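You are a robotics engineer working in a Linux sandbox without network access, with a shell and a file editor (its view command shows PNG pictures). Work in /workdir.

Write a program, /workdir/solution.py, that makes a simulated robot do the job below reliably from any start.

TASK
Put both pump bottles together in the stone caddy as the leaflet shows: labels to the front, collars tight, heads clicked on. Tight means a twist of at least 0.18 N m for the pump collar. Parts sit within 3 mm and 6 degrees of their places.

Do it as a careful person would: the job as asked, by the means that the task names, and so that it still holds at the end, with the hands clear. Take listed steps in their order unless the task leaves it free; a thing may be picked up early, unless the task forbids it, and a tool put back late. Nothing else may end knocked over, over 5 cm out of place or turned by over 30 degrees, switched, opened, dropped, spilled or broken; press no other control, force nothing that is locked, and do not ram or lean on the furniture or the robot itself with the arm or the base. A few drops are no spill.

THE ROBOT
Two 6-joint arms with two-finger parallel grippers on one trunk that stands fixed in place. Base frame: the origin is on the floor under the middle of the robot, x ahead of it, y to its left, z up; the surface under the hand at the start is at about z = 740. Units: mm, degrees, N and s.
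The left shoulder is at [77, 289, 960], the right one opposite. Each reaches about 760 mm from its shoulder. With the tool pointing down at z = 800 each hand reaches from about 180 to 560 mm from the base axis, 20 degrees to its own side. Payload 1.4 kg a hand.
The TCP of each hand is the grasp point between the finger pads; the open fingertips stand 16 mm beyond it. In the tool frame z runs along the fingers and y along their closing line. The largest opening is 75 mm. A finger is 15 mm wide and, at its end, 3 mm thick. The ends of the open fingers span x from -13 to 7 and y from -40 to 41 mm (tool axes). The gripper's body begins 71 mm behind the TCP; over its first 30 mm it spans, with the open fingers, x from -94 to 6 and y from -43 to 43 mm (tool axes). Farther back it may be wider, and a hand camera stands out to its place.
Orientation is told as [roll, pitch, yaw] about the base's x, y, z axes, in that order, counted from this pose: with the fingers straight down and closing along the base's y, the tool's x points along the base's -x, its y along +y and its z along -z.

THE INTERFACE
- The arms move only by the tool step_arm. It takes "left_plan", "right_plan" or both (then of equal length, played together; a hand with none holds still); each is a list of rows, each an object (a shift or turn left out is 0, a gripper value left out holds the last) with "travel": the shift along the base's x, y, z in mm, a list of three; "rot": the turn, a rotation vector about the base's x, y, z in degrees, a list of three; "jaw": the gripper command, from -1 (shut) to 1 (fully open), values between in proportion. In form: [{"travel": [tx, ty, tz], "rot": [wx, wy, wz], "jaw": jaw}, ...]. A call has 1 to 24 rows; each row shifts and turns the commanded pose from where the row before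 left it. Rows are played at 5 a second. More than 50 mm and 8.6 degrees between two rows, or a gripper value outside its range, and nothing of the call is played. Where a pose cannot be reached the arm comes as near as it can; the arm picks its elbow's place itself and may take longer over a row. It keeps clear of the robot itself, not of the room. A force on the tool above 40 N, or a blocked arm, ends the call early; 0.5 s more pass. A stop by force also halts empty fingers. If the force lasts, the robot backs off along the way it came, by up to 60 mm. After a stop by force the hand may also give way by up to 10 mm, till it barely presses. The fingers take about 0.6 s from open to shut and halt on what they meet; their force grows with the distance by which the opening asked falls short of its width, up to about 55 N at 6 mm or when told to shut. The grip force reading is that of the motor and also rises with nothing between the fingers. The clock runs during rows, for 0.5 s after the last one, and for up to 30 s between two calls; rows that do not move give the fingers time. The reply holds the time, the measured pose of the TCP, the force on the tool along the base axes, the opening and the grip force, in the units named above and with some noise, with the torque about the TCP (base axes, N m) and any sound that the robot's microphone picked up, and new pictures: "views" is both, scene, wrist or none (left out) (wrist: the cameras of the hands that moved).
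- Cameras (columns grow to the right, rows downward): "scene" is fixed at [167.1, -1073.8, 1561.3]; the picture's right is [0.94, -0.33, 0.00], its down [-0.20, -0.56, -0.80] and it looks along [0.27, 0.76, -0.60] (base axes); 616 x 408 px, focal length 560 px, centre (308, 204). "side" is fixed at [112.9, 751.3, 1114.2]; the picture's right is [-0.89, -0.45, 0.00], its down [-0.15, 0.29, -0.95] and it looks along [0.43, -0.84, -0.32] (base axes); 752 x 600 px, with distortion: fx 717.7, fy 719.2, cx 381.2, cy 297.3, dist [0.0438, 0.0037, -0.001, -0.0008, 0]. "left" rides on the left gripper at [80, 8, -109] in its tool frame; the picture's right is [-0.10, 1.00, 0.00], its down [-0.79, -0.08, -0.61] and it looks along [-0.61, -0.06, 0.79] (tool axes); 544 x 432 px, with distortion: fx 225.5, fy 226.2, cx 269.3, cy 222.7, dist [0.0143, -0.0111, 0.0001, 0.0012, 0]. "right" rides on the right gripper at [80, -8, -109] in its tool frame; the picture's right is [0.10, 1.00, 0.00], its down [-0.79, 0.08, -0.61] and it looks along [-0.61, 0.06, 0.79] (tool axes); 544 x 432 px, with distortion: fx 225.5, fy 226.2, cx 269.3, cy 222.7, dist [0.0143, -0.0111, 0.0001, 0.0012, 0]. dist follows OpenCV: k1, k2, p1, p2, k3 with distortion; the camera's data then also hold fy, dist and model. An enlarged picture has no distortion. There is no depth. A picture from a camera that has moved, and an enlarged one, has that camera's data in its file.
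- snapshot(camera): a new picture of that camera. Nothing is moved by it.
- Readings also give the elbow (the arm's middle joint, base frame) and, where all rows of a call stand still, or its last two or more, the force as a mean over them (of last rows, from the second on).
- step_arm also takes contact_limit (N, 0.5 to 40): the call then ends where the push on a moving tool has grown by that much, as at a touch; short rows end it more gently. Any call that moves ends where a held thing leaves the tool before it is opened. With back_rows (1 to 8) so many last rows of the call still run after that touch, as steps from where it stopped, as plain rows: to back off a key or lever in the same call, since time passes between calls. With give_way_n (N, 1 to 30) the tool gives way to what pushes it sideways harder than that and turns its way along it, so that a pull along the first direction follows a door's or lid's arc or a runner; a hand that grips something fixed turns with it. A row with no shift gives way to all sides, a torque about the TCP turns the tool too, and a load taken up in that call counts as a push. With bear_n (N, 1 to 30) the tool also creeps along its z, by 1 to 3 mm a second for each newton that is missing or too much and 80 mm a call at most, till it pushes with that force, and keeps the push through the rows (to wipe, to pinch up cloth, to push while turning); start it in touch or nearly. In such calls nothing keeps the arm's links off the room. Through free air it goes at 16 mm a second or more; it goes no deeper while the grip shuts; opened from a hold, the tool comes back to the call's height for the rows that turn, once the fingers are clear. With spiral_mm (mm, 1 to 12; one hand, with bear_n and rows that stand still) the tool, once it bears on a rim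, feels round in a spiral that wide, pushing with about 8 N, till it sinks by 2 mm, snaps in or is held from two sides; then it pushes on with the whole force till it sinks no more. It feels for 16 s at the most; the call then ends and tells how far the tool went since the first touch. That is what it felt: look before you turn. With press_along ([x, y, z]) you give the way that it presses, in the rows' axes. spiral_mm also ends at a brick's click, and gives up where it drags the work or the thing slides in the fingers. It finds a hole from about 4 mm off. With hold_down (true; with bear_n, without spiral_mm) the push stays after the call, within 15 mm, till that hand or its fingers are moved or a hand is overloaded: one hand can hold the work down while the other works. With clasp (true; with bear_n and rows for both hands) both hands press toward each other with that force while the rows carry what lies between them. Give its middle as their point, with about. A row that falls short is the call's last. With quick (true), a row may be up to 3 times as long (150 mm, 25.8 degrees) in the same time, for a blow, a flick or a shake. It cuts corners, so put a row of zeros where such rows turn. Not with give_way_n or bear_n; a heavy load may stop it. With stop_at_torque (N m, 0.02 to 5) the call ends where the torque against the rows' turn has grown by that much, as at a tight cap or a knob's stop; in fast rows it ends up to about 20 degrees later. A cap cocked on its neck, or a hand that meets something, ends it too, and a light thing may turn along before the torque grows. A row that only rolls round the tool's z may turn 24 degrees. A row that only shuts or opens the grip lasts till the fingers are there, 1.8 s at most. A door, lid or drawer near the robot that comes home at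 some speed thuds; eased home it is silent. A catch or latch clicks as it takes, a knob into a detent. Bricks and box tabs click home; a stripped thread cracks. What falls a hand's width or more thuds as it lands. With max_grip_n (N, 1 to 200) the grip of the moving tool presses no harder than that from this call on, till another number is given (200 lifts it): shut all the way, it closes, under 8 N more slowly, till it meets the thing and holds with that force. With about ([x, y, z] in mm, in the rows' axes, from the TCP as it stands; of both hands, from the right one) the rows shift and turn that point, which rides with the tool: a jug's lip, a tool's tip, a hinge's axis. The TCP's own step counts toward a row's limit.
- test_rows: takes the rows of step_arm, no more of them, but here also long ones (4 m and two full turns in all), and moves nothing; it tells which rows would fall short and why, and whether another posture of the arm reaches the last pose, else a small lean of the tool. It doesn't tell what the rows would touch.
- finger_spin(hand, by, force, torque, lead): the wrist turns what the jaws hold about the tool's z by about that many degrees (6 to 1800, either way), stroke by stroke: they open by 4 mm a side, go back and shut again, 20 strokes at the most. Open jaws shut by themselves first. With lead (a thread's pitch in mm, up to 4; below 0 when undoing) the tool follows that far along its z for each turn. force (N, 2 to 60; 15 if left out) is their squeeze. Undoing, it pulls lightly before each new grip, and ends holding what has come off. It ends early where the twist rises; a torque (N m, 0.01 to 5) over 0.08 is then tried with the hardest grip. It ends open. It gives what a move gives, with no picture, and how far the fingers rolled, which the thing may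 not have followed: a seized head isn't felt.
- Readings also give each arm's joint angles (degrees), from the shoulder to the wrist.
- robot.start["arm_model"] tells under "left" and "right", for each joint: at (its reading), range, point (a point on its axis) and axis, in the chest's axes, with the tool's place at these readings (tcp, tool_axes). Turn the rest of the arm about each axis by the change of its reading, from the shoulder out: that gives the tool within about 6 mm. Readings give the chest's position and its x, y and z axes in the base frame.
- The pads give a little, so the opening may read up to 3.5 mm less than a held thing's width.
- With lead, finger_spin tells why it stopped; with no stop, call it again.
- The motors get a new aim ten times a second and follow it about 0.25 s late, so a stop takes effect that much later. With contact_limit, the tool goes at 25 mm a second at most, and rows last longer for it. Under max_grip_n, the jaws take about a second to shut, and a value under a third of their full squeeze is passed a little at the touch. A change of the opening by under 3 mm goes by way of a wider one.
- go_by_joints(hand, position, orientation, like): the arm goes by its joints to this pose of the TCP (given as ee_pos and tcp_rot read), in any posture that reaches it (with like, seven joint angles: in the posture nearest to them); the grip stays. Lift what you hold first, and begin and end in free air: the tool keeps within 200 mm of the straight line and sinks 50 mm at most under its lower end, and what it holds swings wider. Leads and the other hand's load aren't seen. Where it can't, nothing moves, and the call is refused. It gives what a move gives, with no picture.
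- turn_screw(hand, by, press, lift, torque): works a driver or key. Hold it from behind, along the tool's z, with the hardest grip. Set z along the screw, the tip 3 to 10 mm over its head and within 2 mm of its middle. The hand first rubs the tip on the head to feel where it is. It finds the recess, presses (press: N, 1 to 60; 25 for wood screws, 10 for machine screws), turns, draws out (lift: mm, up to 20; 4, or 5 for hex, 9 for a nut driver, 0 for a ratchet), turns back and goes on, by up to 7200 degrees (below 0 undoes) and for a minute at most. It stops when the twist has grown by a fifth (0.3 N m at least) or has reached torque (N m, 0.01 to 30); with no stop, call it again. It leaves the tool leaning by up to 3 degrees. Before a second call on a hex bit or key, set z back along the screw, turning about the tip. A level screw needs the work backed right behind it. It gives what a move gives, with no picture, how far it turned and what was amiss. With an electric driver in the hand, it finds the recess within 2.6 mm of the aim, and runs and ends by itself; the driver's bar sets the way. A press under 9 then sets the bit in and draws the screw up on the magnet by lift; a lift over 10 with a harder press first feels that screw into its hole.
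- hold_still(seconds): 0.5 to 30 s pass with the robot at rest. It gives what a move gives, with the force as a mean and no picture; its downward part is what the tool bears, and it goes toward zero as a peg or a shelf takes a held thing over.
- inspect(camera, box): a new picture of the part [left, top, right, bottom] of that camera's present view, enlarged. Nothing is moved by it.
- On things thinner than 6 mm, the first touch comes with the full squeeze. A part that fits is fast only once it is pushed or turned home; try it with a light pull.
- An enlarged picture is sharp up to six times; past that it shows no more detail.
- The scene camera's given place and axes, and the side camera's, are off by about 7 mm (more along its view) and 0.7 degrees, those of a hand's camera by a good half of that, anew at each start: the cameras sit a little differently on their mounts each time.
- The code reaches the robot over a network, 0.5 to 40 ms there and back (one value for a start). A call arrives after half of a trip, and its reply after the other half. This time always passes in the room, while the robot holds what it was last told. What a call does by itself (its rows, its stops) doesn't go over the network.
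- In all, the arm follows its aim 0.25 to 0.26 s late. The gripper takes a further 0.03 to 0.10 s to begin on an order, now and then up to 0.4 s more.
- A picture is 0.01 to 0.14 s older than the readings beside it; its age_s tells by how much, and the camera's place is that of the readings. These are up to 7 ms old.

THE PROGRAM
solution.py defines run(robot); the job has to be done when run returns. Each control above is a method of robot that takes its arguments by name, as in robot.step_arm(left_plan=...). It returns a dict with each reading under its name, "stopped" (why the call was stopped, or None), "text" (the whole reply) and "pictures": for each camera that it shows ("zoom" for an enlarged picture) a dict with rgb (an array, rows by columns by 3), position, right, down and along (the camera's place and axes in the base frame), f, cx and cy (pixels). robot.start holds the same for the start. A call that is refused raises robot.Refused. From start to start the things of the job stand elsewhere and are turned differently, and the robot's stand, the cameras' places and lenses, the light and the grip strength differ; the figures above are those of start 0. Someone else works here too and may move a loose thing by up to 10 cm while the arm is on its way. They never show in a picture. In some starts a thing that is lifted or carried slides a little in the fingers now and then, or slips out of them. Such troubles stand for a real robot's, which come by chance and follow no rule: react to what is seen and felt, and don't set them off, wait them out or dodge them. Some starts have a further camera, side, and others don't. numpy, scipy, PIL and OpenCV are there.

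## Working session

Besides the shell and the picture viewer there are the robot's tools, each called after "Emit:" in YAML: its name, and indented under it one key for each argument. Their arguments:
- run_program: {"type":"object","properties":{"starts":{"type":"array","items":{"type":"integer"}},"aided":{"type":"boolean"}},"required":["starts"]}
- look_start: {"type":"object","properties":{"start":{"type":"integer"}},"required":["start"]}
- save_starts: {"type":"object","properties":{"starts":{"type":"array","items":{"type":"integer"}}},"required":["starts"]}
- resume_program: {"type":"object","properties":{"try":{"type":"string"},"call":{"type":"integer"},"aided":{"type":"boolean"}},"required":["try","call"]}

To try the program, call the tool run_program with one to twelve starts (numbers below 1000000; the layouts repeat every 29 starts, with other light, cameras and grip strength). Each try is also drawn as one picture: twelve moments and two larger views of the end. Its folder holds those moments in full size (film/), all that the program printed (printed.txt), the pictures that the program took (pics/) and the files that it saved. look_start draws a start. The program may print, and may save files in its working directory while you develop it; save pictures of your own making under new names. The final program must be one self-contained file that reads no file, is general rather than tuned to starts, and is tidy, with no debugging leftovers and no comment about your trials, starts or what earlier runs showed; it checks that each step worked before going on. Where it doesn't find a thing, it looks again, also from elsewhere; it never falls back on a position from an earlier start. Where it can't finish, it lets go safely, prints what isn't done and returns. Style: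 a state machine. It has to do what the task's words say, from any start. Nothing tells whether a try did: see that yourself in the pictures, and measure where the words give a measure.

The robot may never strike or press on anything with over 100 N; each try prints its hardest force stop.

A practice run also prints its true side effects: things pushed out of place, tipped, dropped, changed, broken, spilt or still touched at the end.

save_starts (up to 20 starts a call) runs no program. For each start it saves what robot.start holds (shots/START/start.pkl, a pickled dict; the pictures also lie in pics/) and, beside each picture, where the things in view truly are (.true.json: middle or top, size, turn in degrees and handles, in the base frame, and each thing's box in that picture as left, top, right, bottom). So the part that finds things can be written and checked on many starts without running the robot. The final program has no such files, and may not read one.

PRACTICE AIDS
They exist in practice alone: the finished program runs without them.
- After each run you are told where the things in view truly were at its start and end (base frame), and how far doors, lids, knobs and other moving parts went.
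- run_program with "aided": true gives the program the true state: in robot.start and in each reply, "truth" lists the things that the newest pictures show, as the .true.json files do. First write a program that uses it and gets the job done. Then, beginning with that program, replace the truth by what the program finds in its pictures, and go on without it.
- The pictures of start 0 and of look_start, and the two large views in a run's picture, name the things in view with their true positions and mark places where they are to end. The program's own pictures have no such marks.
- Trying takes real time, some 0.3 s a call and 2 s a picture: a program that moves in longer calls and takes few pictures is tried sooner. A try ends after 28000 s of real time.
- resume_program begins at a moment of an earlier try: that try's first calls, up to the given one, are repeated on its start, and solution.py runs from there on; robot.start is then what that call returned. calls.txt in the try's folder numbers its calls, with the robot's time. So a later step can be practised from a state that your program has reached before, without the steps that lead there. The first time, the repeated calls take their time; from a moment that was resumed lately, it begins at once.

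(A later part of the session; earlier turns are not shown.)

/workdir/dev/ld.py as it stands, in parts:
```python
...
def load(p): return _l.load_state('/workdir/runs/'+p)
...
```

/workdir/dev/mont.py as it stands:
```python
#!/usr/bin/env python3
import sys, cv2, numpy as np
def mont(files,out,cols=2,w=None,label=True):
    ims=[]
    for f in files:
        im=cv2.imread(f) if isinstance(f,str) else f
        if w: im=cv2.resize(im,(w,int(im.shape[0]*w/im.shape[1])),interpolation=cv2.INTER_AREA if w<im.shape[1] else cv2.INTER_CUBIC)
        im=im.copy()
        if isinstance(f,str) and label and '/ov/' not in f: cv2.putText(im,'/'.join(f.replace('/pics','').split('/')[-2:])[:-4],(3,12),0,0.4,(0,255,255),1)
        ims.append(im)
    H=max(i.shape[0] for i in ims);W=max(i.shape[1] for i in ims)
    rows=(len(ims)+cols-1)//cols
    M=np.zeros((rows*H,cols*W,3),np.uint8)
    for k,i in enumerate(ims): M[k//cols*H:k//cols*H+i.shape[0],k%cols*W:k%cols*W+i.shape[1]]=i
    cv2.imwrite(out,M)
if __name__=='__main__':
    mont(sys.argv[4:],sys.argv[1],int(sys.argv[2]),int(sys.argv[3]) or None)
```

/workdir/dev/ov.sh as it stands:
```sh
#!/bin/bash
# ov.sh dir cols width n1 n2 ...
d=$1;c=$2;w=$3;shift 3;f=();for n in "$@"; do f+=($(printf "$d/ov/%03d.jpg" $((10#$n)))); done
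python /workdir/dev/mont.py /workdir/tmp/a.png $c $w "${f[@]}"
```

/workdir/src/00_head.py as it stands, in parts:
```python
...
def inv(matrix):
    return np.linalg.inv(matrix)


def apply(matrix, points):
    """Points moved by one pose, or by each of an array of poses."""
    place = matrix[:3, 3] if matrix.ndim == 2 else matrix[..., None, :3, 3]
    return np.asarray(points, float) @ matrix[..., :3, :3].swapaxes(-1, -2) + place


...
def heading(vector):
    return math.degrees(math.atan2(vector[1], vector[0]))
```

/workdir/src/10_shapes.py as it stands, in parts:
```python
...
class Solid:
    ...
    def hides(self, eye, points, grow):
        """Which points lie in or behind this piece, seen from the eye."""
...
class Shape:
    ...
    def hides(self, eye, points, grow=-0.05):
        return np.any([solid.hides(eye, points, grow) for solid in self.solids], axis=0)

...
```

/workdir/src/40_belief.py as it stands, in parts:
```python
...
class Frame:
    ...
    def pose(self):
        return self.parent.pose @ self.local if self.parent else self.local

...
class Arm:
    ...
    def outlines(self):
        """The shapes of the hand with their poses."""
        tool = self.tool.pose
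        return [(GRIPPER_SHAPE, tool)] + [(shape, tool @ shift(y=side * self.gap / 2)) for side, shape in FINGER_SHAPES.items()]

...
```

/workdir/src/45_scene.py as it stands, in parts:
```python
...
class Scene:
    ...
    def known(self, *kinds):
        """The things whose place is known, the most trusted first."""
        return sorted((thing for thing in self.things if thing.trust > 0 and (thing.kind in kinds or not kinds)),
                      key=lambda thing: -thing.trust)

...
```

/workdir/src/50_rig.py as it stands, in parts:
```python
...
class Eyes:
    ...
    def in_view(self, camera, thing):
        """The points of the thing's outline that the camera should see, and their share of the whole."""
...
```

```bash
cd /workdir; cp -r src old/v4; W=190 dev/L 029_start20 "MOVE head|SEAT head|== " | tail -24;  W=175 dev/L 029_start20 | sed -E 's/ t[0-9]+ c[0-9]+//' | awk '/MOVE head/{c++} c==1' | head -90
```

```text
[589 t733 c102] MOVE head green right hold 0 cost 0.17 final True lean 30.0 from [ 470. -194. 905.] to [ 470. -184.] pick [ 9. 29. 83. 58. -30. -67.]
[589 t733 c102] == approach
[595 t739 c103] == grasp
[597 t740 c103] == press
[601 t745 c103] == confirm
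[604 t745 c103] SEAT head [ -0.6 -0.1 144.8 1.3 -0.2 0. ] tilt 1.3 True
[604 t745 c103] == choose
[604 t745 c104] MOVE head amber left hold 0 cost 1.68 final False lean 42.0 from [442. 282. 752.] to [364. -9.] pick [ 3. 30. 131. -14. 24. 31.]
[604 t745 c104] == approach
[611 t755 c104] == grasp
[614 t758 c105] == carry
[616 t760 c105] == set_down
[623 t766 c105] == choose
[623 t766 c105] MOVE head amber right hold 0 cost 0.13 final True lean 24.0 from [354. -2. 752.] to [ 366. -183.] pick [47. 44. 93. 41. 24. 82.]
[623 t766 c105] == approach
[630 t775 c105] == grasp
[633 t778 c105] == carry
[635 t783 c106] == insert
[644 t790 c107] == press
[656 t802 c107] == confirm
[659 t802 c107] SEAT head [ -0.3 0.1 144.8 0.3 -0.1 -0.1] tilt 0.33 True
[659 t802 c107] == choose
[659 t802 c107] == review
[663 t806 c108] == finish
[557] MOVE head green right hold 0 cost 0.46 final True lean 48.0 from [509. 140. 752.] to [ 470. -184.] pick [ 39. 72. 51. 18. -27. -26.]
[557] == approach
[558] right 11 rows [ 145.6 330.8 -134.2] -> [510.5 142.2 802.9] F [-9.3 -6.3 1.9] T [0.0, -0.03, -0.02] gap 48.0 0.1 
[559] fit 411 right head m0.82 s1.00 x1 step [ 1.2 -0.1 -0.2 0. -0.1 -0.9] scale 8.0
[559] head at [509.9 140.2 752.1] tilt 0.1 yaw -2.2
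[560] right 2 rows [ 0.8 -0.1 -13. ] -> [511. 143.2 790.8] F [-3.7 -2.9 1.9] T [-0.01, 0.02, 0.09] gap 48.0 0.0 
[561] right 3 rows [ -0.1 -0.1 -25.9] -> [511. 142.9 764.9] F [ 0.2 -0.1 1.7] T [-0.02, 0.04, 0.03] gap 48.0 0.1 
[562] fit 412 right head m0.90 s1.00 x0 step [-0. 0.1 0.1 0.1 -0.1 -0.2] scale 9.8
[562] head at [509.8 140.2 752.1] tilt 0.1 yaw -2.3
[563] right 1 rows [-0.1 -0.1 -3.4] -> [510.8 142.7 761.4] F [2.5 1.3 1.6] T [0.0, 0.05, 0.02] gap 48.0 0.0 
[563] == grasp
[564] right 1 rows [0 0 0] {'max_grip_n': 55} -> [512.1 143.5 761.6] F [2.9 2.4 1.3] T [-0.05, 0.05, 0.01] gap 32.6 55.6 
[565] right 4 rows [ 1.2 0.3 40.6] -> [512.1 143.1 798.9] F [ 1.3 0.9 -1.5] T [0.03, -0.08, 0.03] gap 32.6 55.3 
[566] fit 413 right head m0.92 s0.76 x0 step [ 0.8 0.9 0.3 0.5 -0.3 0.8] scale 9.3
[566] head at [510.1 141.3 790.2] tilt 0.2 yaw -1.5
[566] == carry
[567] right 20 rows [ -43. -334.4 142.2] -> [ 470. -193.2 942.6] F [ 1.7 0.7 -2.3] T [-0.06, -0.03, -0.02] gap 32.6 55.0 
[568] fit 414 right head m0.95 s0.77 x0 step [ 0.1 0.5 -0.1 0. -0. -0.1] scale 9.4
[568] head at [ 471. -196.1 936. ] tilt 0.2 yaw 0.2
[568] == insert
[569] right 1 rows [-1.2 0.8 -2.9] -> [ 468.1 -191.1 939.1] F [ 5.2 -0.4 1.6] T [0.02, 0.02, 0.01] gap 32.6 55.2 
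[570] fit 415 right green m0.00 s0.00 x0 step [0. 0. 0. 0. 0. 0.] scale 4.6
[570] fit 416 right piston m0.95 s0.53 x1 step [ 1.2 -0.3 0.1 -0.1 0. 0.1] scale 4.8
[570] piston at [ 470. -183.3 880.1] tilt 0.2 yaw 70.1
[570] fit 417 right head m0.95 s0.77 x0 step [ 0.1 0.4 -0.1 -0. 0. 0. ] scale 5.3
[570] head at [ 469. -193.8 932.5] tilt 0.3 yaw -0.7
[570] fit 418 right barrel m0.00 s0.00 x0 step [0. 0. 0. 0. 0. 0.] scale 4.6
[571] right 1 rows [ 0.5 0.6 -2.9] -> [ 468.2 -190.4 937.5] F [ 1.3 -1.1 0.5] T [0.0, 0.04, 0.04] gap 32.6 54.9 
[572] right 1 rows [ 0.2 -0.1 -0.6] -> [ 468.3 -190.8 937. ] F [-0.3 0. 0.5] T [0.03, -0.02, 0.02] gap 32.6 55.2 
[573] right 1 rows [ 0.2 0.1 -0.4] -> [ 469.2 -190.7 935.9] F [-5.1 0.8 -1.4] T [0.05, -0.06, -0.02] gap 32.6 55.4 
[574] right 1 rows [-0.2 0.1 -5.9] -> [ 468.6 -190.6 931.3] F [-0.8 0.1 0.4] T [0.04, 0.01, -0.02] gap 32.6 54.9 
[575] fit 419 right green m0.00 s0.00 x0 step [0. 0. 0. 0. 0. 0.] scale 5.5
[575] fit 420 right piston m0.95 s0.53 x1 step [ 0.6 0.2 -0.5 -0. 0. 0. ] scale 5.7
[575] piston at [ 470. -183.1 880. ] tilt 0.2 yaw 70.2
[575] fit 421 right head m0.94 s0.76 x0 step [ 0. 0.2 -0. -0. 0. 0.1] scale 6.3
[575] head at [ 469.7 -193.7 924.9] tilt 0.5 yaw -0.6
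[575] fit 422 right barrel m0.00 s0.00 x0 step [0. 0. 0. 0. 0. 0.] scale 5.5
[576] fit 423 scene green m0.92 s0.17 x0 step [ 0.7 0.2 -0.7 0. 0. -0.1] scale 2.6
[576] green at [ 470.7 -183.4 802.4] tilt 0.2 yaw -0.3
[576] fit 424 scene piston m0.98 s0.33 x0 step [ 0.9 -0.5 -0.9 0. -0. 0. ] scale 2.8
[576] piston at [ 470.2 -183.5 880.1] tilt 0.2 yaw 70.0
[576] fit 425 scene head m0.10 s0.08 x0 step [ 0. 0.1 -0. -0. -0. -0. ] scale 2.8
[576] fit 426 scene barrel m0.00 s0.00 x0 step [0. 0. 0. 0. 0. 0.] scale 2.7
[577] right 1 rows [-0.1 -0.1 -3.7] -> [ 468.5 -191. 927.5] F [ 0.8 -0.5 1.5] T [0.01, 0.07, 0.01] gap 32.6 55.6 
[578] right 12 rows [ -1.9 -1.4 -10.4] -> [ 469.8 -190.5 919.5] F [-4.6 0.3 0.7] T [-0.01, -0.06, -0.02] gap 32.6 54.6 
[578] == press
[579] right 1 rows [1.8 1.6 2.8] -> [ 469.7 -190.3 920. ] F [-2. 1.2 -1.2] T [0.06, -0.06, 0.0] gap 32.6 55.0 
[580] right 3 rows [-3. -2.9 -4.6] -> [ 469.4 -191.1 919. ] F [-3.4 0.3 2.9] T [-0.01, -0.03, 0.01] gap 32.6 55.2 
[581] right 3 rows [-2.3 -2.1 -4.9] -> [ 468.4 -190.7 917.3] F [-1.1 -0.1 4. ] T [0.04, -0.09, 0.03] gap 32.6 54.7 
[582] right 3 rows [-2.3 -2.2 -5.4] -> [ 468.7 -190.6 915. ] F [ 1. -1.1 6.3] T [0.02, -0.06, 0.01] gap 32.6 55.3 
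[583] right 3 rows [-2.4 -2.2 -5.9] -> [ 467.9 -191.3 910.4] F [ 0.5 -0.1 8.2] T [0.09, -0.02, 0.03] gap 32.6 54.8 | heard: snap
[584] right 5 rows [10.7 9.5 11.7] -> [ 469.8 -188.3 912.4] F [-2.7 0.7 1.1] T [0.09, 0.03, 0.02] gap 32.6 54.3 
[585] right 1 rows [0 0 0] -> [ 470.6 -189.1 911.2] F [-1.3 0.1 0.4] T [0.07, -0.03, 0.04] gap 45.2 0.1 
[586] right 4 rows [ 1.8 1. 40.8] -> [ 472.5 -189.5 950.5] F [-3.6 0.6 -2.4] T [-0.01, -0.04, -0.05] gap 45.2 0.1 
[586] == confirm
[589] fit 427 right green m0.00 s0.00 x0 step [0. 0. 0. 0. 0. 0.] scale 6.2
[589] fit 428 scene green m0.81 s0.19 x0 step [ 0.9 1.2 -1.4 -0. -0. -0.1] scale 2.6
[589] green at [ 470.8 -183.4 802.4] tilt 0.2 yaw -0.3
[589] fit 429 side green m0.00 s0.00 x0 step [0. 0. 0. 0. 0. 0.] scale 4.6
[589] fit 430 right head m0.79 s1.00 x4 step [-0.2 -0.4 0.5 1.3 -0.5 -4.4] scale 7.0
[589] fit 431 scene head m0.67 s0.69 x1 step [-0.9 -0.3 -0.2 0.7 -0.4 -0.1] scale 2.8
[589] fit 432 side head m0.00 s0.00 x0 step [0. 0. 0. 0. 0. 0.] scale 4.8
[589] fit 433 right head m0.79 s1.00 x4 step [-0.2 -0.4 0.5 1.3 -0.5 -4.4] scale 7.0
[589] fit 434 scene head m0.67 s0.69 x1 step [-0.9 -0.3 -0.2 0.7 -0.4 -0.1] scale 2.8
[589] fit 435 side head m0.00 s0.00 x0 step [0. 0. 0. 0. 0. 0.] scale 4.8
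[589] fit 436 right head m0.80 s1.00 x8 step [-0.3 -0.8 -3.1 -0.4 -0.2 -4. ] scale 7.0
[589] fit 437 scene head m0.64 s0.68 x10 step [-1.8 -1.6 -2.7 0.6 -0.5 0.2] scale 2.8
[589] fit 438 side head m0.00 s0.00 x0 step [0. 0. 0. 0. 0. 0.] scale 4.8
[589] fit 439 right head m0.40 s1.00 x11 step [0.6 0.5 4.4 1.9 0.3 2.3] scale 7.0
[589] fit 440 scene head m0.20 s0.66 x3 step [-0.8 -0.3 -2. -0.1 -0. 0.8] scale 2.8
[589] fit 441 side head m0.00 s0.00 x0 step [0. 0. 0. 0. 0. 0.] scale 4.8
[589] fit 442 right head m0.44 s1.00 x2 step [-0.1 -0.2 0.9 -0.3 0.2 3.4] scale 7.1
[589] fit 443 scene head m0.15 s0.59 x2 step [-1. -0.8 -1.5 -0.2 -0.1 1.1] scale 2.8
[589] fit 444 side head m0.00 s0.00 x0 step [0. 0. 0. 0. 0. 0.] scale 4.8
[589] fit 445 right head m0.79 s1.00 x4 step [-0.2 -0.4 0.5 1.3 -0.5 -4.4] scale 7.0
[589] fit 446 scene head m0.67 s0.69 x1 step [-0.9 -0.3 -0.2 0.7 -0.4 -0.1] scale 2.8
[589] fit 447 side head m0.00 s0.00 x0 step [0. 0. 0. 0. 0. 0.] scale 4.8
[589] fit 448 right head m0.79 s1.00 x4 step [-0.2 -0.4 0.5 1.3 -0.5 -4.4] scale 7.0
[589] head at [ 470.4 -194.2 905.6] tilt 1.2 yaw -4.9
[589] fit 449 scene head m0.67 s0.63 x2 step [-0.6 0.5 -1.1 0. -0.1 0.2] scale 2.8
[589] head at [ 469.8 -194.1 905.1] tilt 1.2 yaw -4.8
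[589] fit 450 side head m0.00 s0.00 x0 step [0. 0. 0. 0. 0. 0.] scale 4.8
[589] SEAT head [ -0.1 0.3 144.4 1.1 -0.4 -4.2] tilt 1.22 False
[589] == choose
```

```bash
cd /workdir; W=175 dev/L 029_start20 | sed -E 's/ t[0-9]+ c[0-9]+//' | awk '/MOVE head/{c++} c==2' | grep -v " 1 rows" | grep -v " at \[" | head -90
```

```text
[589] MOVE head green right hold 0 cost 0.17 final True lean 30.0 from [ 470. -194. 905.] to [ 470. -184.] pick [ 9. 29. 83. 58. -30. -67.]
[589] == approach
[590] right 4 rows [-4. -1.1 3.8] -> [ 466.9 -188.8 955.3] F [-5.8 -0.4 -1.7] T [0.06, -0.05, 0.08] gap 48.4 0.1 
[591] fit 451 right head m0.87 s0.79 x0 step [-0.7 -0.4 -0.1 0.2 -0. -0.1] scale 8.5
[592] right 2 rows [ -0.1 -1.1 -12.6] -> [ 467.2 -191.2 942.9] F [-0.7 1.1 2. ] T [-0.04, 0.09, -0.04] gap 48.4 0.1 
[593] right 3 rows [ 0.3 0.3 -25.3] -> [ 466.8 -190.9 919.7] F [0.1 0.7 0.9] T [0.01, -0.01, 0.01] gap 48.4 0.1 
[594] fit 452 right head m0.83 s0.88 x1 step [ 0.7 -0.5 -0. 0.2 -0.1 -0.7] scale 9.2
[595] == grasp
[597] fit 453 right head m0.75 s0.68 x0 step [ 0.3 -0.1 0.3 0.6 -0.2 0.4] scale 8.4
[597] == press
[598] right 3 rows [0. 0.7 0.7] -> [ 468.7 -189.3 913.9] F [-3.3 0. 1.5] T [0.06, 0.01, -0.05] gap 32.5 55.3 
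[601] right 4 rows [-0.2 -0.4 38.1] -> [ 468. -189.8 949.7] F [-2.5 -0.2 -3. ] T [0.05, -0.05, 0.0] gap 46.4 0.0 
[601] == confirm
[604] fit 454 right green m0.00 s0.01 x0 step [0. 0. 0. 0. 0. 0.] scale 4.4
[604] fit 455 scene green m0.80 s0.18 x0 step [ 0.7 0.9 -1. -0. 0. -0. ] scale 2.6
[604] fit 456 side green m0.00 s0.00 x0 step [0. 0. 0. 0. 0. 0.] scale 4.6
[604] fit 457 right head m0.89 s0.79 x1 step [-0.9 -0.1 0.3 1.2 -0.4 0.6] scale 5.9
[604] fit 458 scene head m0.73 s0.91 x1 step [-0.4 -0.2 -0.6 0.7 -0.2 0. ] scale 2.8
[604] fit 459 side head m0.90 s1.00 x1 step [-0.7 0.2 0.2 0.7 -0.1 -0. ] scale 4.8
[604] fit 460 right head m0.89 s0.79 x1 step [-0.9 -0.1 0.3 1.2 -0.4 0.6] scale 5.9
[604] fit 461 scene head m0.71 s0.91 x1 step [ 0.3 0.2 -1.1 0.1 0.1 0.1] scale 2.8
[604] fit 462 side head m0.89 s1.00 x1 step [-0.1 0.3 0.4 0.3 0. 0. ] scale 4.8
[604] SEAT head [ -0.6 -0.1 144.8 1.3 -0.2 0. ] tilt 1.3 True
[604] == choose
```

```bash
cd /workdir; dev/L 029_start20 "head" | awk '{n=substr($1,2)+0; if (n<557) print}' | grep -B1 "head at \[5[01]" | grep -v '^--' | cut -c1-120 | head; dev/ov.sh runs/029_start20 3 420 411 413 421 448 449 463
```

```text
[24 t3 c11] fit 16 side head m0.95 s1.00 x0 step [ 0.3 1.8 -0.6 -0.1 0. -0.1] scale 3.2
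[24 t3 c11] head at [506.6 139.9 752.5] tilt 0.0 yaw -1.3
[39 t18 c14] fit 27 left head m0.65 s1.00 x2 step [ 0.8 1.4 -1.3 -0.1 0.1 0.1] scale 2.4
[39 t18 c14] head at [508.6 142.1 752.2] tilt 0.1 yaw -1.3
[60 t32 c22] fit 42 right head m0.74 s0.95 x1 step [-2.1 1.1 -0.4 -0.1 0.2 0.3] scale 2.0
[60 t32 c22] head at [509.6 139.9 752.2] tilt 0.1 yaw -1.4
```

View /workdir/tmp/a.png

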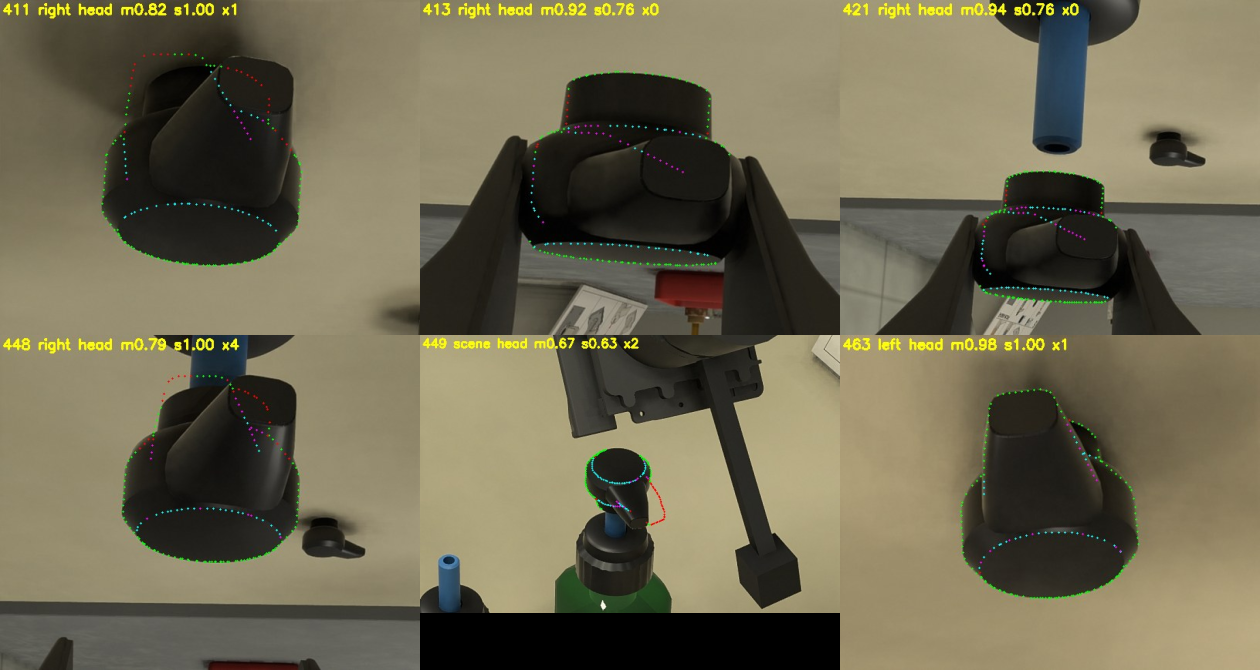

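```bash
cd /workdir; for r in 029_start20 029_start14 026_start15 029_start25; do echo $r; W=150 dev/L $r | grep -B4 "SETBACK" | grep -E "MOVE|fit" | sed -E 's/ t[0-9]+ c[0-9]+//'; done; W=190 dev/L 029_start25 "KNOWN|SEAT|== peer" | sed -E 's/ t[0-9]+ c[0-9]+//; s/(lea|cad|col|hea|pis)\[[^]]*\]t. ?//g'
```

```text
029_start20
[310] MOVE piston amber right hold 0 cost 0.65 final True lean 30.0 from [ 647. -282. 764.] to [ 365. -183.] pick [ 1. 67. 49. 36. -4. -8.]
[327] MOVE piston amber right hold 0 cost 0.72 final True lean 36.0 from [ 650. -284. 764.] to [ 365. -184.] pick [ -1. 62. 61. 24. -11. -16.
[370] MOVE collar green right hold 0 cost 0.54 final True lean 12.0 from [338. 105. 755.] to [ 469. -184.] pick [54. 60. 63. 49. 7. 35.]
[372] fit 315 right collar m0.02 s1.00 x1 step [-1.7 1.3 -0.4 0. 0. -0. ] scale 6.2
029_start14
[199] fit 133 right spring m0.00 s1.00 x0 step [-0.1 2. 2.3 0.1 -0. -0.1] scale 8.0
026_start15
[478] MOVE collar amber right hold 0 cost 0.75 final True lean 30.0 from [503. 33. 755.] to [ 568. -113.] pick [ 34. 61. 64. 31. -20. -34.]
[480] fit 372 right collar m0.00 s0.94 x0 step [ 1.2 1.8 -1.7 -0. 0. -0.5] scale 6.3
029_start25
[328] MOVE spring amber right hold 1 cost 2.25 final True lean 30.0 from [ 651. -345. 753.] to [ 489. -203.] pick [-4. 67. 50. 33. -1. -7.]
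[341] MOVE spring amber right hold 3 cost 5.65 final True lean 38.83 from [ 637. -423. 753.] to [ 488. -203.] pick [-21. 71. 49. 31. -26. 23.
[351] MOVE spring amber right hold 3 cost 5.25 final True lean 38.83 from [ 636. -423. 753.] to [ 488. -203.] pick [-21. 73. 44. 36. -27. 20.
[361] MOVE spring amber right hold 3 cost 6.25 final True lean 38.83 from [ 637. -423. 753.] to [ 488. -203.] pick [-21. 73. 44. 35. -27. 20.
[371] MOVE spring amber right hold 3 cost 5.11 final True lean 38.83 from [ 636. -423. 753.] to [ 488. -203.] pick [-21. 74. 42. 37. -28. 19.
[381] MOVE spring amber right hold 3 cost 6.02 final True lean 38.83 from [ 636. -423. 753.] to [ 488. -203.] pick [-21. 72. 46. 34. -27. 22
[391] MOVE spring amber right hold 3 cost 5.46 final True lean 38.83 from [ 636. -423. 753.] to [ 488. -203.] pick [-21. 73. 45. 34. -27. 21
[61] KNOWN {'spring': 1} sta[ 573 -369]t3 amb[653 51]t3? bar[ 323 -346]t3 bar[ 409 -446]t3 gre[477 30]t
[67] KNOWN {'spring': 1} sta[ 572 -369]t3 amb[653 51]t3? bar[ 322 -346]t3 bar[ 409 -446]t3 gre[477 30]t
[76] KNOWN {'spring': 1} sta[ 571 -368]t3 amb[651 52]t3 bar[ 321 -346]t3 bar[ 407 -446]t3 gre[475 31]t3
[79] KNOWN {'spring': 1} sta[ 571 -368]t3 amb[651 52]t3 bar[ 321 -346]t3 bar[ 407 -446]t3 gre[475 31]t3
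[79] KNOWN {'spring': 1} sta[ 571 -368]t3 amb[651 52]t3 bar[ 321 -346]t3 bar[ 407 -446]t3 gre[475 31]t3
[79] == peer
[85] KNOWN {'spring': 1} sta[ 571 -368]t3 amb[651 52]t3 bar[ 321 -346]t3 bar[ 407 -446]t3 gre[475 31]t3
[88] KNOWN {'spring': 1} sta[ 571 -368]t3 amb[651 52]t3 bar[ 321 -346]t3 bar[ 407 -446]t3 gre[475 31]t3
[95] KNOWN {'spring': 1} sta[ 571 -368]t3 amb[651 52]t3 bar[ 321 -346]t3 bar[ 407 -446]t3 gre[475 31]t3
[99] KNOWN {'spring': 1} sta[ 571 -368]t3 amb[651 52]t3 bar[ 321 -346]t3 bar[ 407 -446]t3 gre[475 31]t3
[99] KNOWN {'spring': 1} sta[ 571 -368]t3 amb[651 52]t3 bar[ 321 -346]t3 bar[ 407 -446]t3 gre[475 31]t3
[99] == peer
[102] KNOWN {'spring': 1} sta[ 571 -368]t3 amb[651 52]t3 bar[ 321 -346]t3 bar[ 407 -446]t3 gre[475 31]t
[131] SEAT green [-0.2 -0.9 0.2 -0.3 0.2 -1.4] tilt 0.39 False
[159] SEAT amber [ 0.1 -1. -0.1 -0.1 -0. 0.7] tilt 0.11 False
[196] SEAT barrel [ 0.6 -0.1 14.3 -0.1 -0.4 10.3] tilt 0.4 False
[226] SEAT barrel [ 0. -0.1 14.4 -0. -0.2 0. ] tilt 0.24 False
[253] SEAT spring [ 0. 0. 82. 0. 0. -10.] tilt 0.0 False
[257] KNOWN {'spring': 1} sta[ 570 -367]t3 
[260] KNOWN {'spring': 1} sta[ 570 -367]t3 
[264] KNOWN {'spring': 1} sta[ 570 -367]t3 
[264] KNOWN {'spring': 1} sta[ 570 -367]t3 
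[264] == peer
[267] KNOWN {'spring': 1} sta[ 570 -367]t3 
[269] KNOWN {'spring': 1} sta[ 570 -367]t3 
[271] KNOWN {'spring': 1} sta[ 570 -367]t3 
[276] KNOWN {'spring': 1} sta[ 570 -367]t3 
[276] KNOWN {'spring': 1} sta[ 570 -367]t3 
[276] == peer
[280] KNOWN {'spring': 1} sta[ 570 -367]t3 
[284] KNOWN {'spring': 1} sta[ 570 -367]t3 
[287] KNOWN {'spring': 1} sta[ 570 -367]t3 
[290] KNOWN {'spring': 1} sta[ 570 -367]t3 
[290] KNOWN {'spring': 1} sta[ 570 -367]t3 
[290] == peer
[295] KNOWN {'spring': 1} sta[ 570 -367]t3 
[298] KNOWN {'spring': 1} sta[ 570 -367]t3 
[301] KNOWN {'spring': 1} sta[ 570 -367]t3 
[305] KNOWN {'spring': 1} sta[ 570 -367]t3 
[305] KNOWN {'spring': 1} sta[ 570 -367]t3 
[305] == peer
[310] KNOWN {'spring': 1} sta[ 570 -367]t3 
[314] KNOWN {'spring': 1} sta[ 570 -367]t3 
[318] KNOWN {'spring': 1} sta[ 570 -367]t3 
[323] KNOWN {'spring': 1} sta[ 570 -367]t3 
[323] KNOWN {'spring': 1} sta[ 570 -367]t3 
[323] == peer
[325] KNOWN {'spring': 1} sta[ 570 -367]t3 
[328] KNOWN {} sta[ 570 -367]t3 spr[ 651 -345]t1
[341] KNOWN {} sta[ 570 -368]t3 spr[ 636 -422]t2
[351] KNOWN {} sta[ 570 -368]t3 spr[ 636 -422]t1
[361] KNOWN {} sta[ 570 -368]t3 spr[ 636 -422]t1
[371] KNOWN {} sta[ 570 -368]t3 spr[ 636 -423]t1
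[381] KNOWN {} sta[ 570 -368]t3 spr[ 636 -422]t1
[391] KNOWN {} sta[ 570 -368]t3 spr[ 636 -422]t1
```

```bash
cd /workdir; export OMP_NUM_THREADS=1 OPENBLAS_NUM_THREADS=1; cat > tmp/s.py <<'E'
from dev.ld import *
np.set_printoptions(precision=1,suppress=True,linewidth=200)
for f in ('029_start20/st/311_recover','029_start25/st/329_recover','029_start25/st/342_recover'):
    j=load(f+'.pkl');t=j.move.thing;c=j.arm.camera;L=j.finder.leaflet
    print(f,t.middle,'cam',c.pose[:3,3],'leaflet',L.pose[:3,3],heading(L.pose[:3,0]),L.middle,'cam in leaflet',apply(inv(L.pose),c.pose[:3,3]),j.eyes.in_view(c,t)[1])
    P=apply(t.pose,t.shape.points)
    print([(o.kind,o.shape.hides(apply(inv(o.pose),c.pose[:3,3]),apply(inv(o.pose),P),1).mean()) for o in j.scene.known('leaflet','stand')],[s.hides(apply(inv(p),c.pose[:3,3]),apply(inv(p),P),1).mean() for s,p in j.arm.outlines()])
E
python -m tmp.s; sed -n 171,223p src/10_shapes.py; cat dev/layouts.py | head -20; ls shots | tr '\n' ' '; W=200 dev/R 029_start25 323 343 | grep -v " at \[" | cut -c1-150
```

```text
029_start20/st/311_recover [ 647.  -282.2  764. ] cam [ 517.4 -314.2  878.7] leaflet [ 758. -210.  740.] -94.0 [ 906.1 -220.4  831.5] cam in leaflet [ 120.8 -270.9    3.7] 0.12121212121212122
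[('leaflet', np.float64(0.0)), ('stand', np.float64(0.92))] [np.float64(0.0), np.float64(0.0), np.float64(0.0)]
029_start25/st/329_recover [ 651.  -345.1  753.1] cam [ 532.6 -354.   865.9] leaflet [ 710. -198.  740.] -98.0 [ 857.  -218.7  831.5] cam in leaflet [ 179.2 -196.2   32. ] 0.0
[('leaflet', np.float64(0.0)), ('stand', np.float64(1.0))] [np.float64(0.0), np.float64(0.0), np.float64(0.0)]
029_start25/st/342_recover [ 636.5 -422.7  753. ] cam [ 507.1 -431.4  863.3] leaflet [ 710. -198.  740.] -98.0 [ 857.  -218.7  831.5] cam in leaflet [ 259.4 -207.5   22.6] 0.0
[('leaflet', np.float64(0.0)), ('stand', np.float64(1.0))] [np.float64(0.0), np.float64(0.0), np.float64(0.0)]
# The ways in which a thing can rest, as the direction in it that then points down. It is laid out in the first.
UPRIGHT, UPSIDE_DOWN, ON_SIDE = (0, 0, -1), (0, 1e-6, 1), (1, 0, 0)
RESTS = {
    "caddy": [UPRIGHT],
    "stand": [UPRIGHT],
    "amber": [UPRIGHT, ON_SIDE],
    "green": [UPRIGHT, ON_SIDE],
    "barrel": [(0, -0.995, -0.105), UPSIDE_DOWN],
    "spring": [UPRIGHT, ON_SIDE],
    "piston": [UPRIGHT, (0.994, 0, 0.107)],
    "collar": [UPRIGHT, ON_SIDE, UPSIDE_DOWN],
    "head": [UPRIGHT, (0.945, -0.326, 0), (-0.945, -0.326, 0), UPSIDE_DOWN],
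}
ROLL_STEPS = {"amber": 90, "green": 90, "head": 360}


def resting(kind, attitude, place, level=TABLE):
    """The pose of a thing that rests in this attitude, with its middle over the place."""
    shape, attitude = SHAPES[kind], pose(attitude)
    return shift(*(place[:2] - apply(attitude, shape.middle)[:2]), level - apply(attitude, shape.points)[:, 2].min()) @ attitude


# For keeping clear, a thing is a few blocks with rounded corners along its own z axis.
Block = namedtuple("Block", "half_x half_y corner foot top y", defaults=[0.0])


def post(radius, foot, top):
    return Block(radius, radius, radius, foot, top)


def block_distance(points, block):
    dx = abs(points[..., 0]) - block.half_x + block.corner
    dy = abs(points[..., 1] - block.y) - block.half_y + block.corner
    flat = np.hypot(np.maximum(dx, 0), np.maximum(dy, 0)) + np.minimum(np.maximum(dx, dy), 0) - block.corner
    high = abs(points[..., 2] - (block.foot + block.top) / 2) - (block.top - block.foot) / 2
    return np.hypot(np.maximum(flat, 0), np.maximum(high, 0)) + np.minimum(np.maximum(flat, high), 0)


BOTTLE_BLOCKS = [Block(25, 25, 7, 0, 88), post(17, 88, 108)]
BLOCKS = {
    "leaflet": [Block(214, 4, 0, 0, 310)],
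    "caddy": [Block(100, 48, 2, 0, 31)],
    "stand": [Block(70, 35, 0, 0, 76)],
    "amber": BOTTLE_BLOCKS,
    "green": BOTTLE_BLOCKS,
    "barrel": [post(3, 0, 60), post(16.2, 94, 97), post(13.2, 60, 106)],
    "spring": [post(8.4, 0, 26)],
    "piston": [post(9.7, 0, 10), post(5.6, 10, 48)],
    "collar": [post(20.7, 0, 29.3)],
    "head": [post(17, 0, 25), Block(8, 13, 4, 14, 24, -25)],
}


import json,glob,numpy as np
def layout(s):
    th={}
    for f in glob.glob(f'/workdir/shots/{s}/pics/*.true.json'):
        for t in json.load(open(f))['things']: th[(t['name'],tuple(t['centre']))]=t
    return list(th.values())
0 1 10 11 12 13 14 15 16 17 18 19 2 3 4 5 6 7 8 9 [323 t379 c82] blob right grey [ 270. -246.] 201 []
[323 t379 c82] KNOWN {'spring': 1} lea[ 857 -218]t3 sta[ 570 -367]t3 cad[ 527 -167]t3 col[319 74]t3 col[343 -4]t3 pis[ 385 -306]t3 hea[358 178]t3 pis[
[323 t379 c82] == choose
[323 t379 c82] == search
[323 t379 c82] KNOWN {'spring': 1} lea[ 857 -218]t3 sta[ 570 -367]t3 cad[ 527 -167]t3 col[319 74]t3 col[343 -4]t3 pis[ 385 -306]t3 hea[358 178]t3 pis[
[323 t379 c82] == peer
[323 t379 c82] == choose
[323 t379 c83] == search
[324 t385 c83] right 19 rows [240.8 120.9 32.8] -> [ 643.5 -164.2 963.8] F [8.4 3.6 1.5] T [-0.03, 0.07, -0.09] gap 74.8 0.0 
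[325 t385 c83] KNOWN {'spring': 1} lea[ 857 -218]t3 sta[ 570 -367]t3 cad[ 527 -167]t3 col[319 74]t3 col[343 -4]t3 pis[ 385 -306]t3 hea[358 178]t3 pis[
[325 t385 c83] == choose
[325 t385 c83] == search
[326 t387 c84] right 6 rows [ -68.5 -177.2 -9.5] -> [ 576.9 -342.6 953.5] F [5.6 0. 0. ] T [-0.04, 0.05, -0.04] gap 74.8 0.1 
[328 t387 c84] blob right grey [ 654. -344.] 199 [('spring', 319, 0)]
[328 t387 c85] fit 206 right spring m0.76 s1.00 x2 step [-1.8 -0.4 2.7 0.1 -0.1 -0. ] scale 5.1
[328 t387 c85] KNOWN {} lea[ 857 -218]t3 sta[ 570 -367]t3 cad[ 527 -167]t3 col[319 74]t3 col[343 -4]t3 pis[ 385 -306]t3 hea[357 178]t3 pis[ 386 -137]t
[328 t387 c85] == choose
[328 t387 c85] MOVE spring amber right hold 1 cost 2.25 final True lean 30.0 from [ 651. -345. 753.] to [ 489. -203.] pick [-4. 67. 50. 33. -1. -7.]
[328 t387 c85] == approach
[329 t392 c85] right 12 rows [ 74. 0.8 -141.2] -> [ 649.9 -340.5 813.1] F [10.1 -0.2 -1.2] T [0.02, 0.02, 0.03] gap 34.9 0.1 
[329 t392 c85] SETBACK approach the spring is not where it was
[329 t392 c85] == recover
[331 t394 c85] right 1 rows [0 0 0] -> [ 650. -340.4 812.7] F [-9.2 0.3 0.2] T [0.02, -0.04, 0.02] gap 26.5 0.1 
[332 t396 c85] right 4 rows [ 0.4 -0. 39.6] -> [ 649.6 -340.4 852.1] F [-8.4 0.1 -1.2] T [0.02, -0.06, -0.01] gap 26.5 0.0 
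[333 t396 c86] fit 207 scene caddy m0.98 s0.76 x0 step [ 0.1 0.2 -0.5 0. -0.1 -0.1] scale 2.5
[334 t396 c86] fit 208 side caddy m1.00 s0.40 x0 step [ 0.4 -0.1 -0. -0. -0.1 -0.2] scale 3.9
[336 t396 c86] blob side grey [ 638. -421.] 512 [('spring', 518, 0)]
[336 t396 c87] fit 209 side spring m0.85 s1.00 x1 step [-1.1 0.2 0.6 -0.2 -0.4 -4.2] scale 6.0
[338 t396 c87] fit 210 scene collar m1.00 s0.52 x0 step [-1.4 0.4 1.2 0.1 -0. -0.1] scale 2.3
[339 t396 c87] fit 211 scene spring m0.76 s0.76 x0 step [-1.8 1.2 1.8 0. -0.1 -0.6] scale 2.7
[340 t396 c87] blob scene grey [774. 278.] 1094 [('caddy', 8441, 0)]
[341 t396 c87] KNOWN {} lea[ 857 -218]t3 sta[ 570 -368]t3 cad[ 526 -167]t3 col[319 74]t3 col[343 -4]t3 pis[ 385 -306]t3 hea[357 178]t3 pis[ 386 -138]t
[341 t396 c87] == choose
[341 t396 c88] MOVE spring amber right hold 3 cost 5.65 final True lean 38.83 from [ 637. -423. 753.] to [ 488. -203.] pick [-21. 71. 49. 31. -26. 23.
[341 t396 c88] == approach
[342 t401 c88] right 10 rows [ -28.7 -100.7 -51.4] -> [ 621.3 -441.5 802.8] F [ 1.7 -1. 0.5] T [-0.06, 0.03, -0.06] gap 43.5 0.0 
[342 t401 c88] SETBACK approach the spring is not where it was
[342 t401 c88] == recover
```

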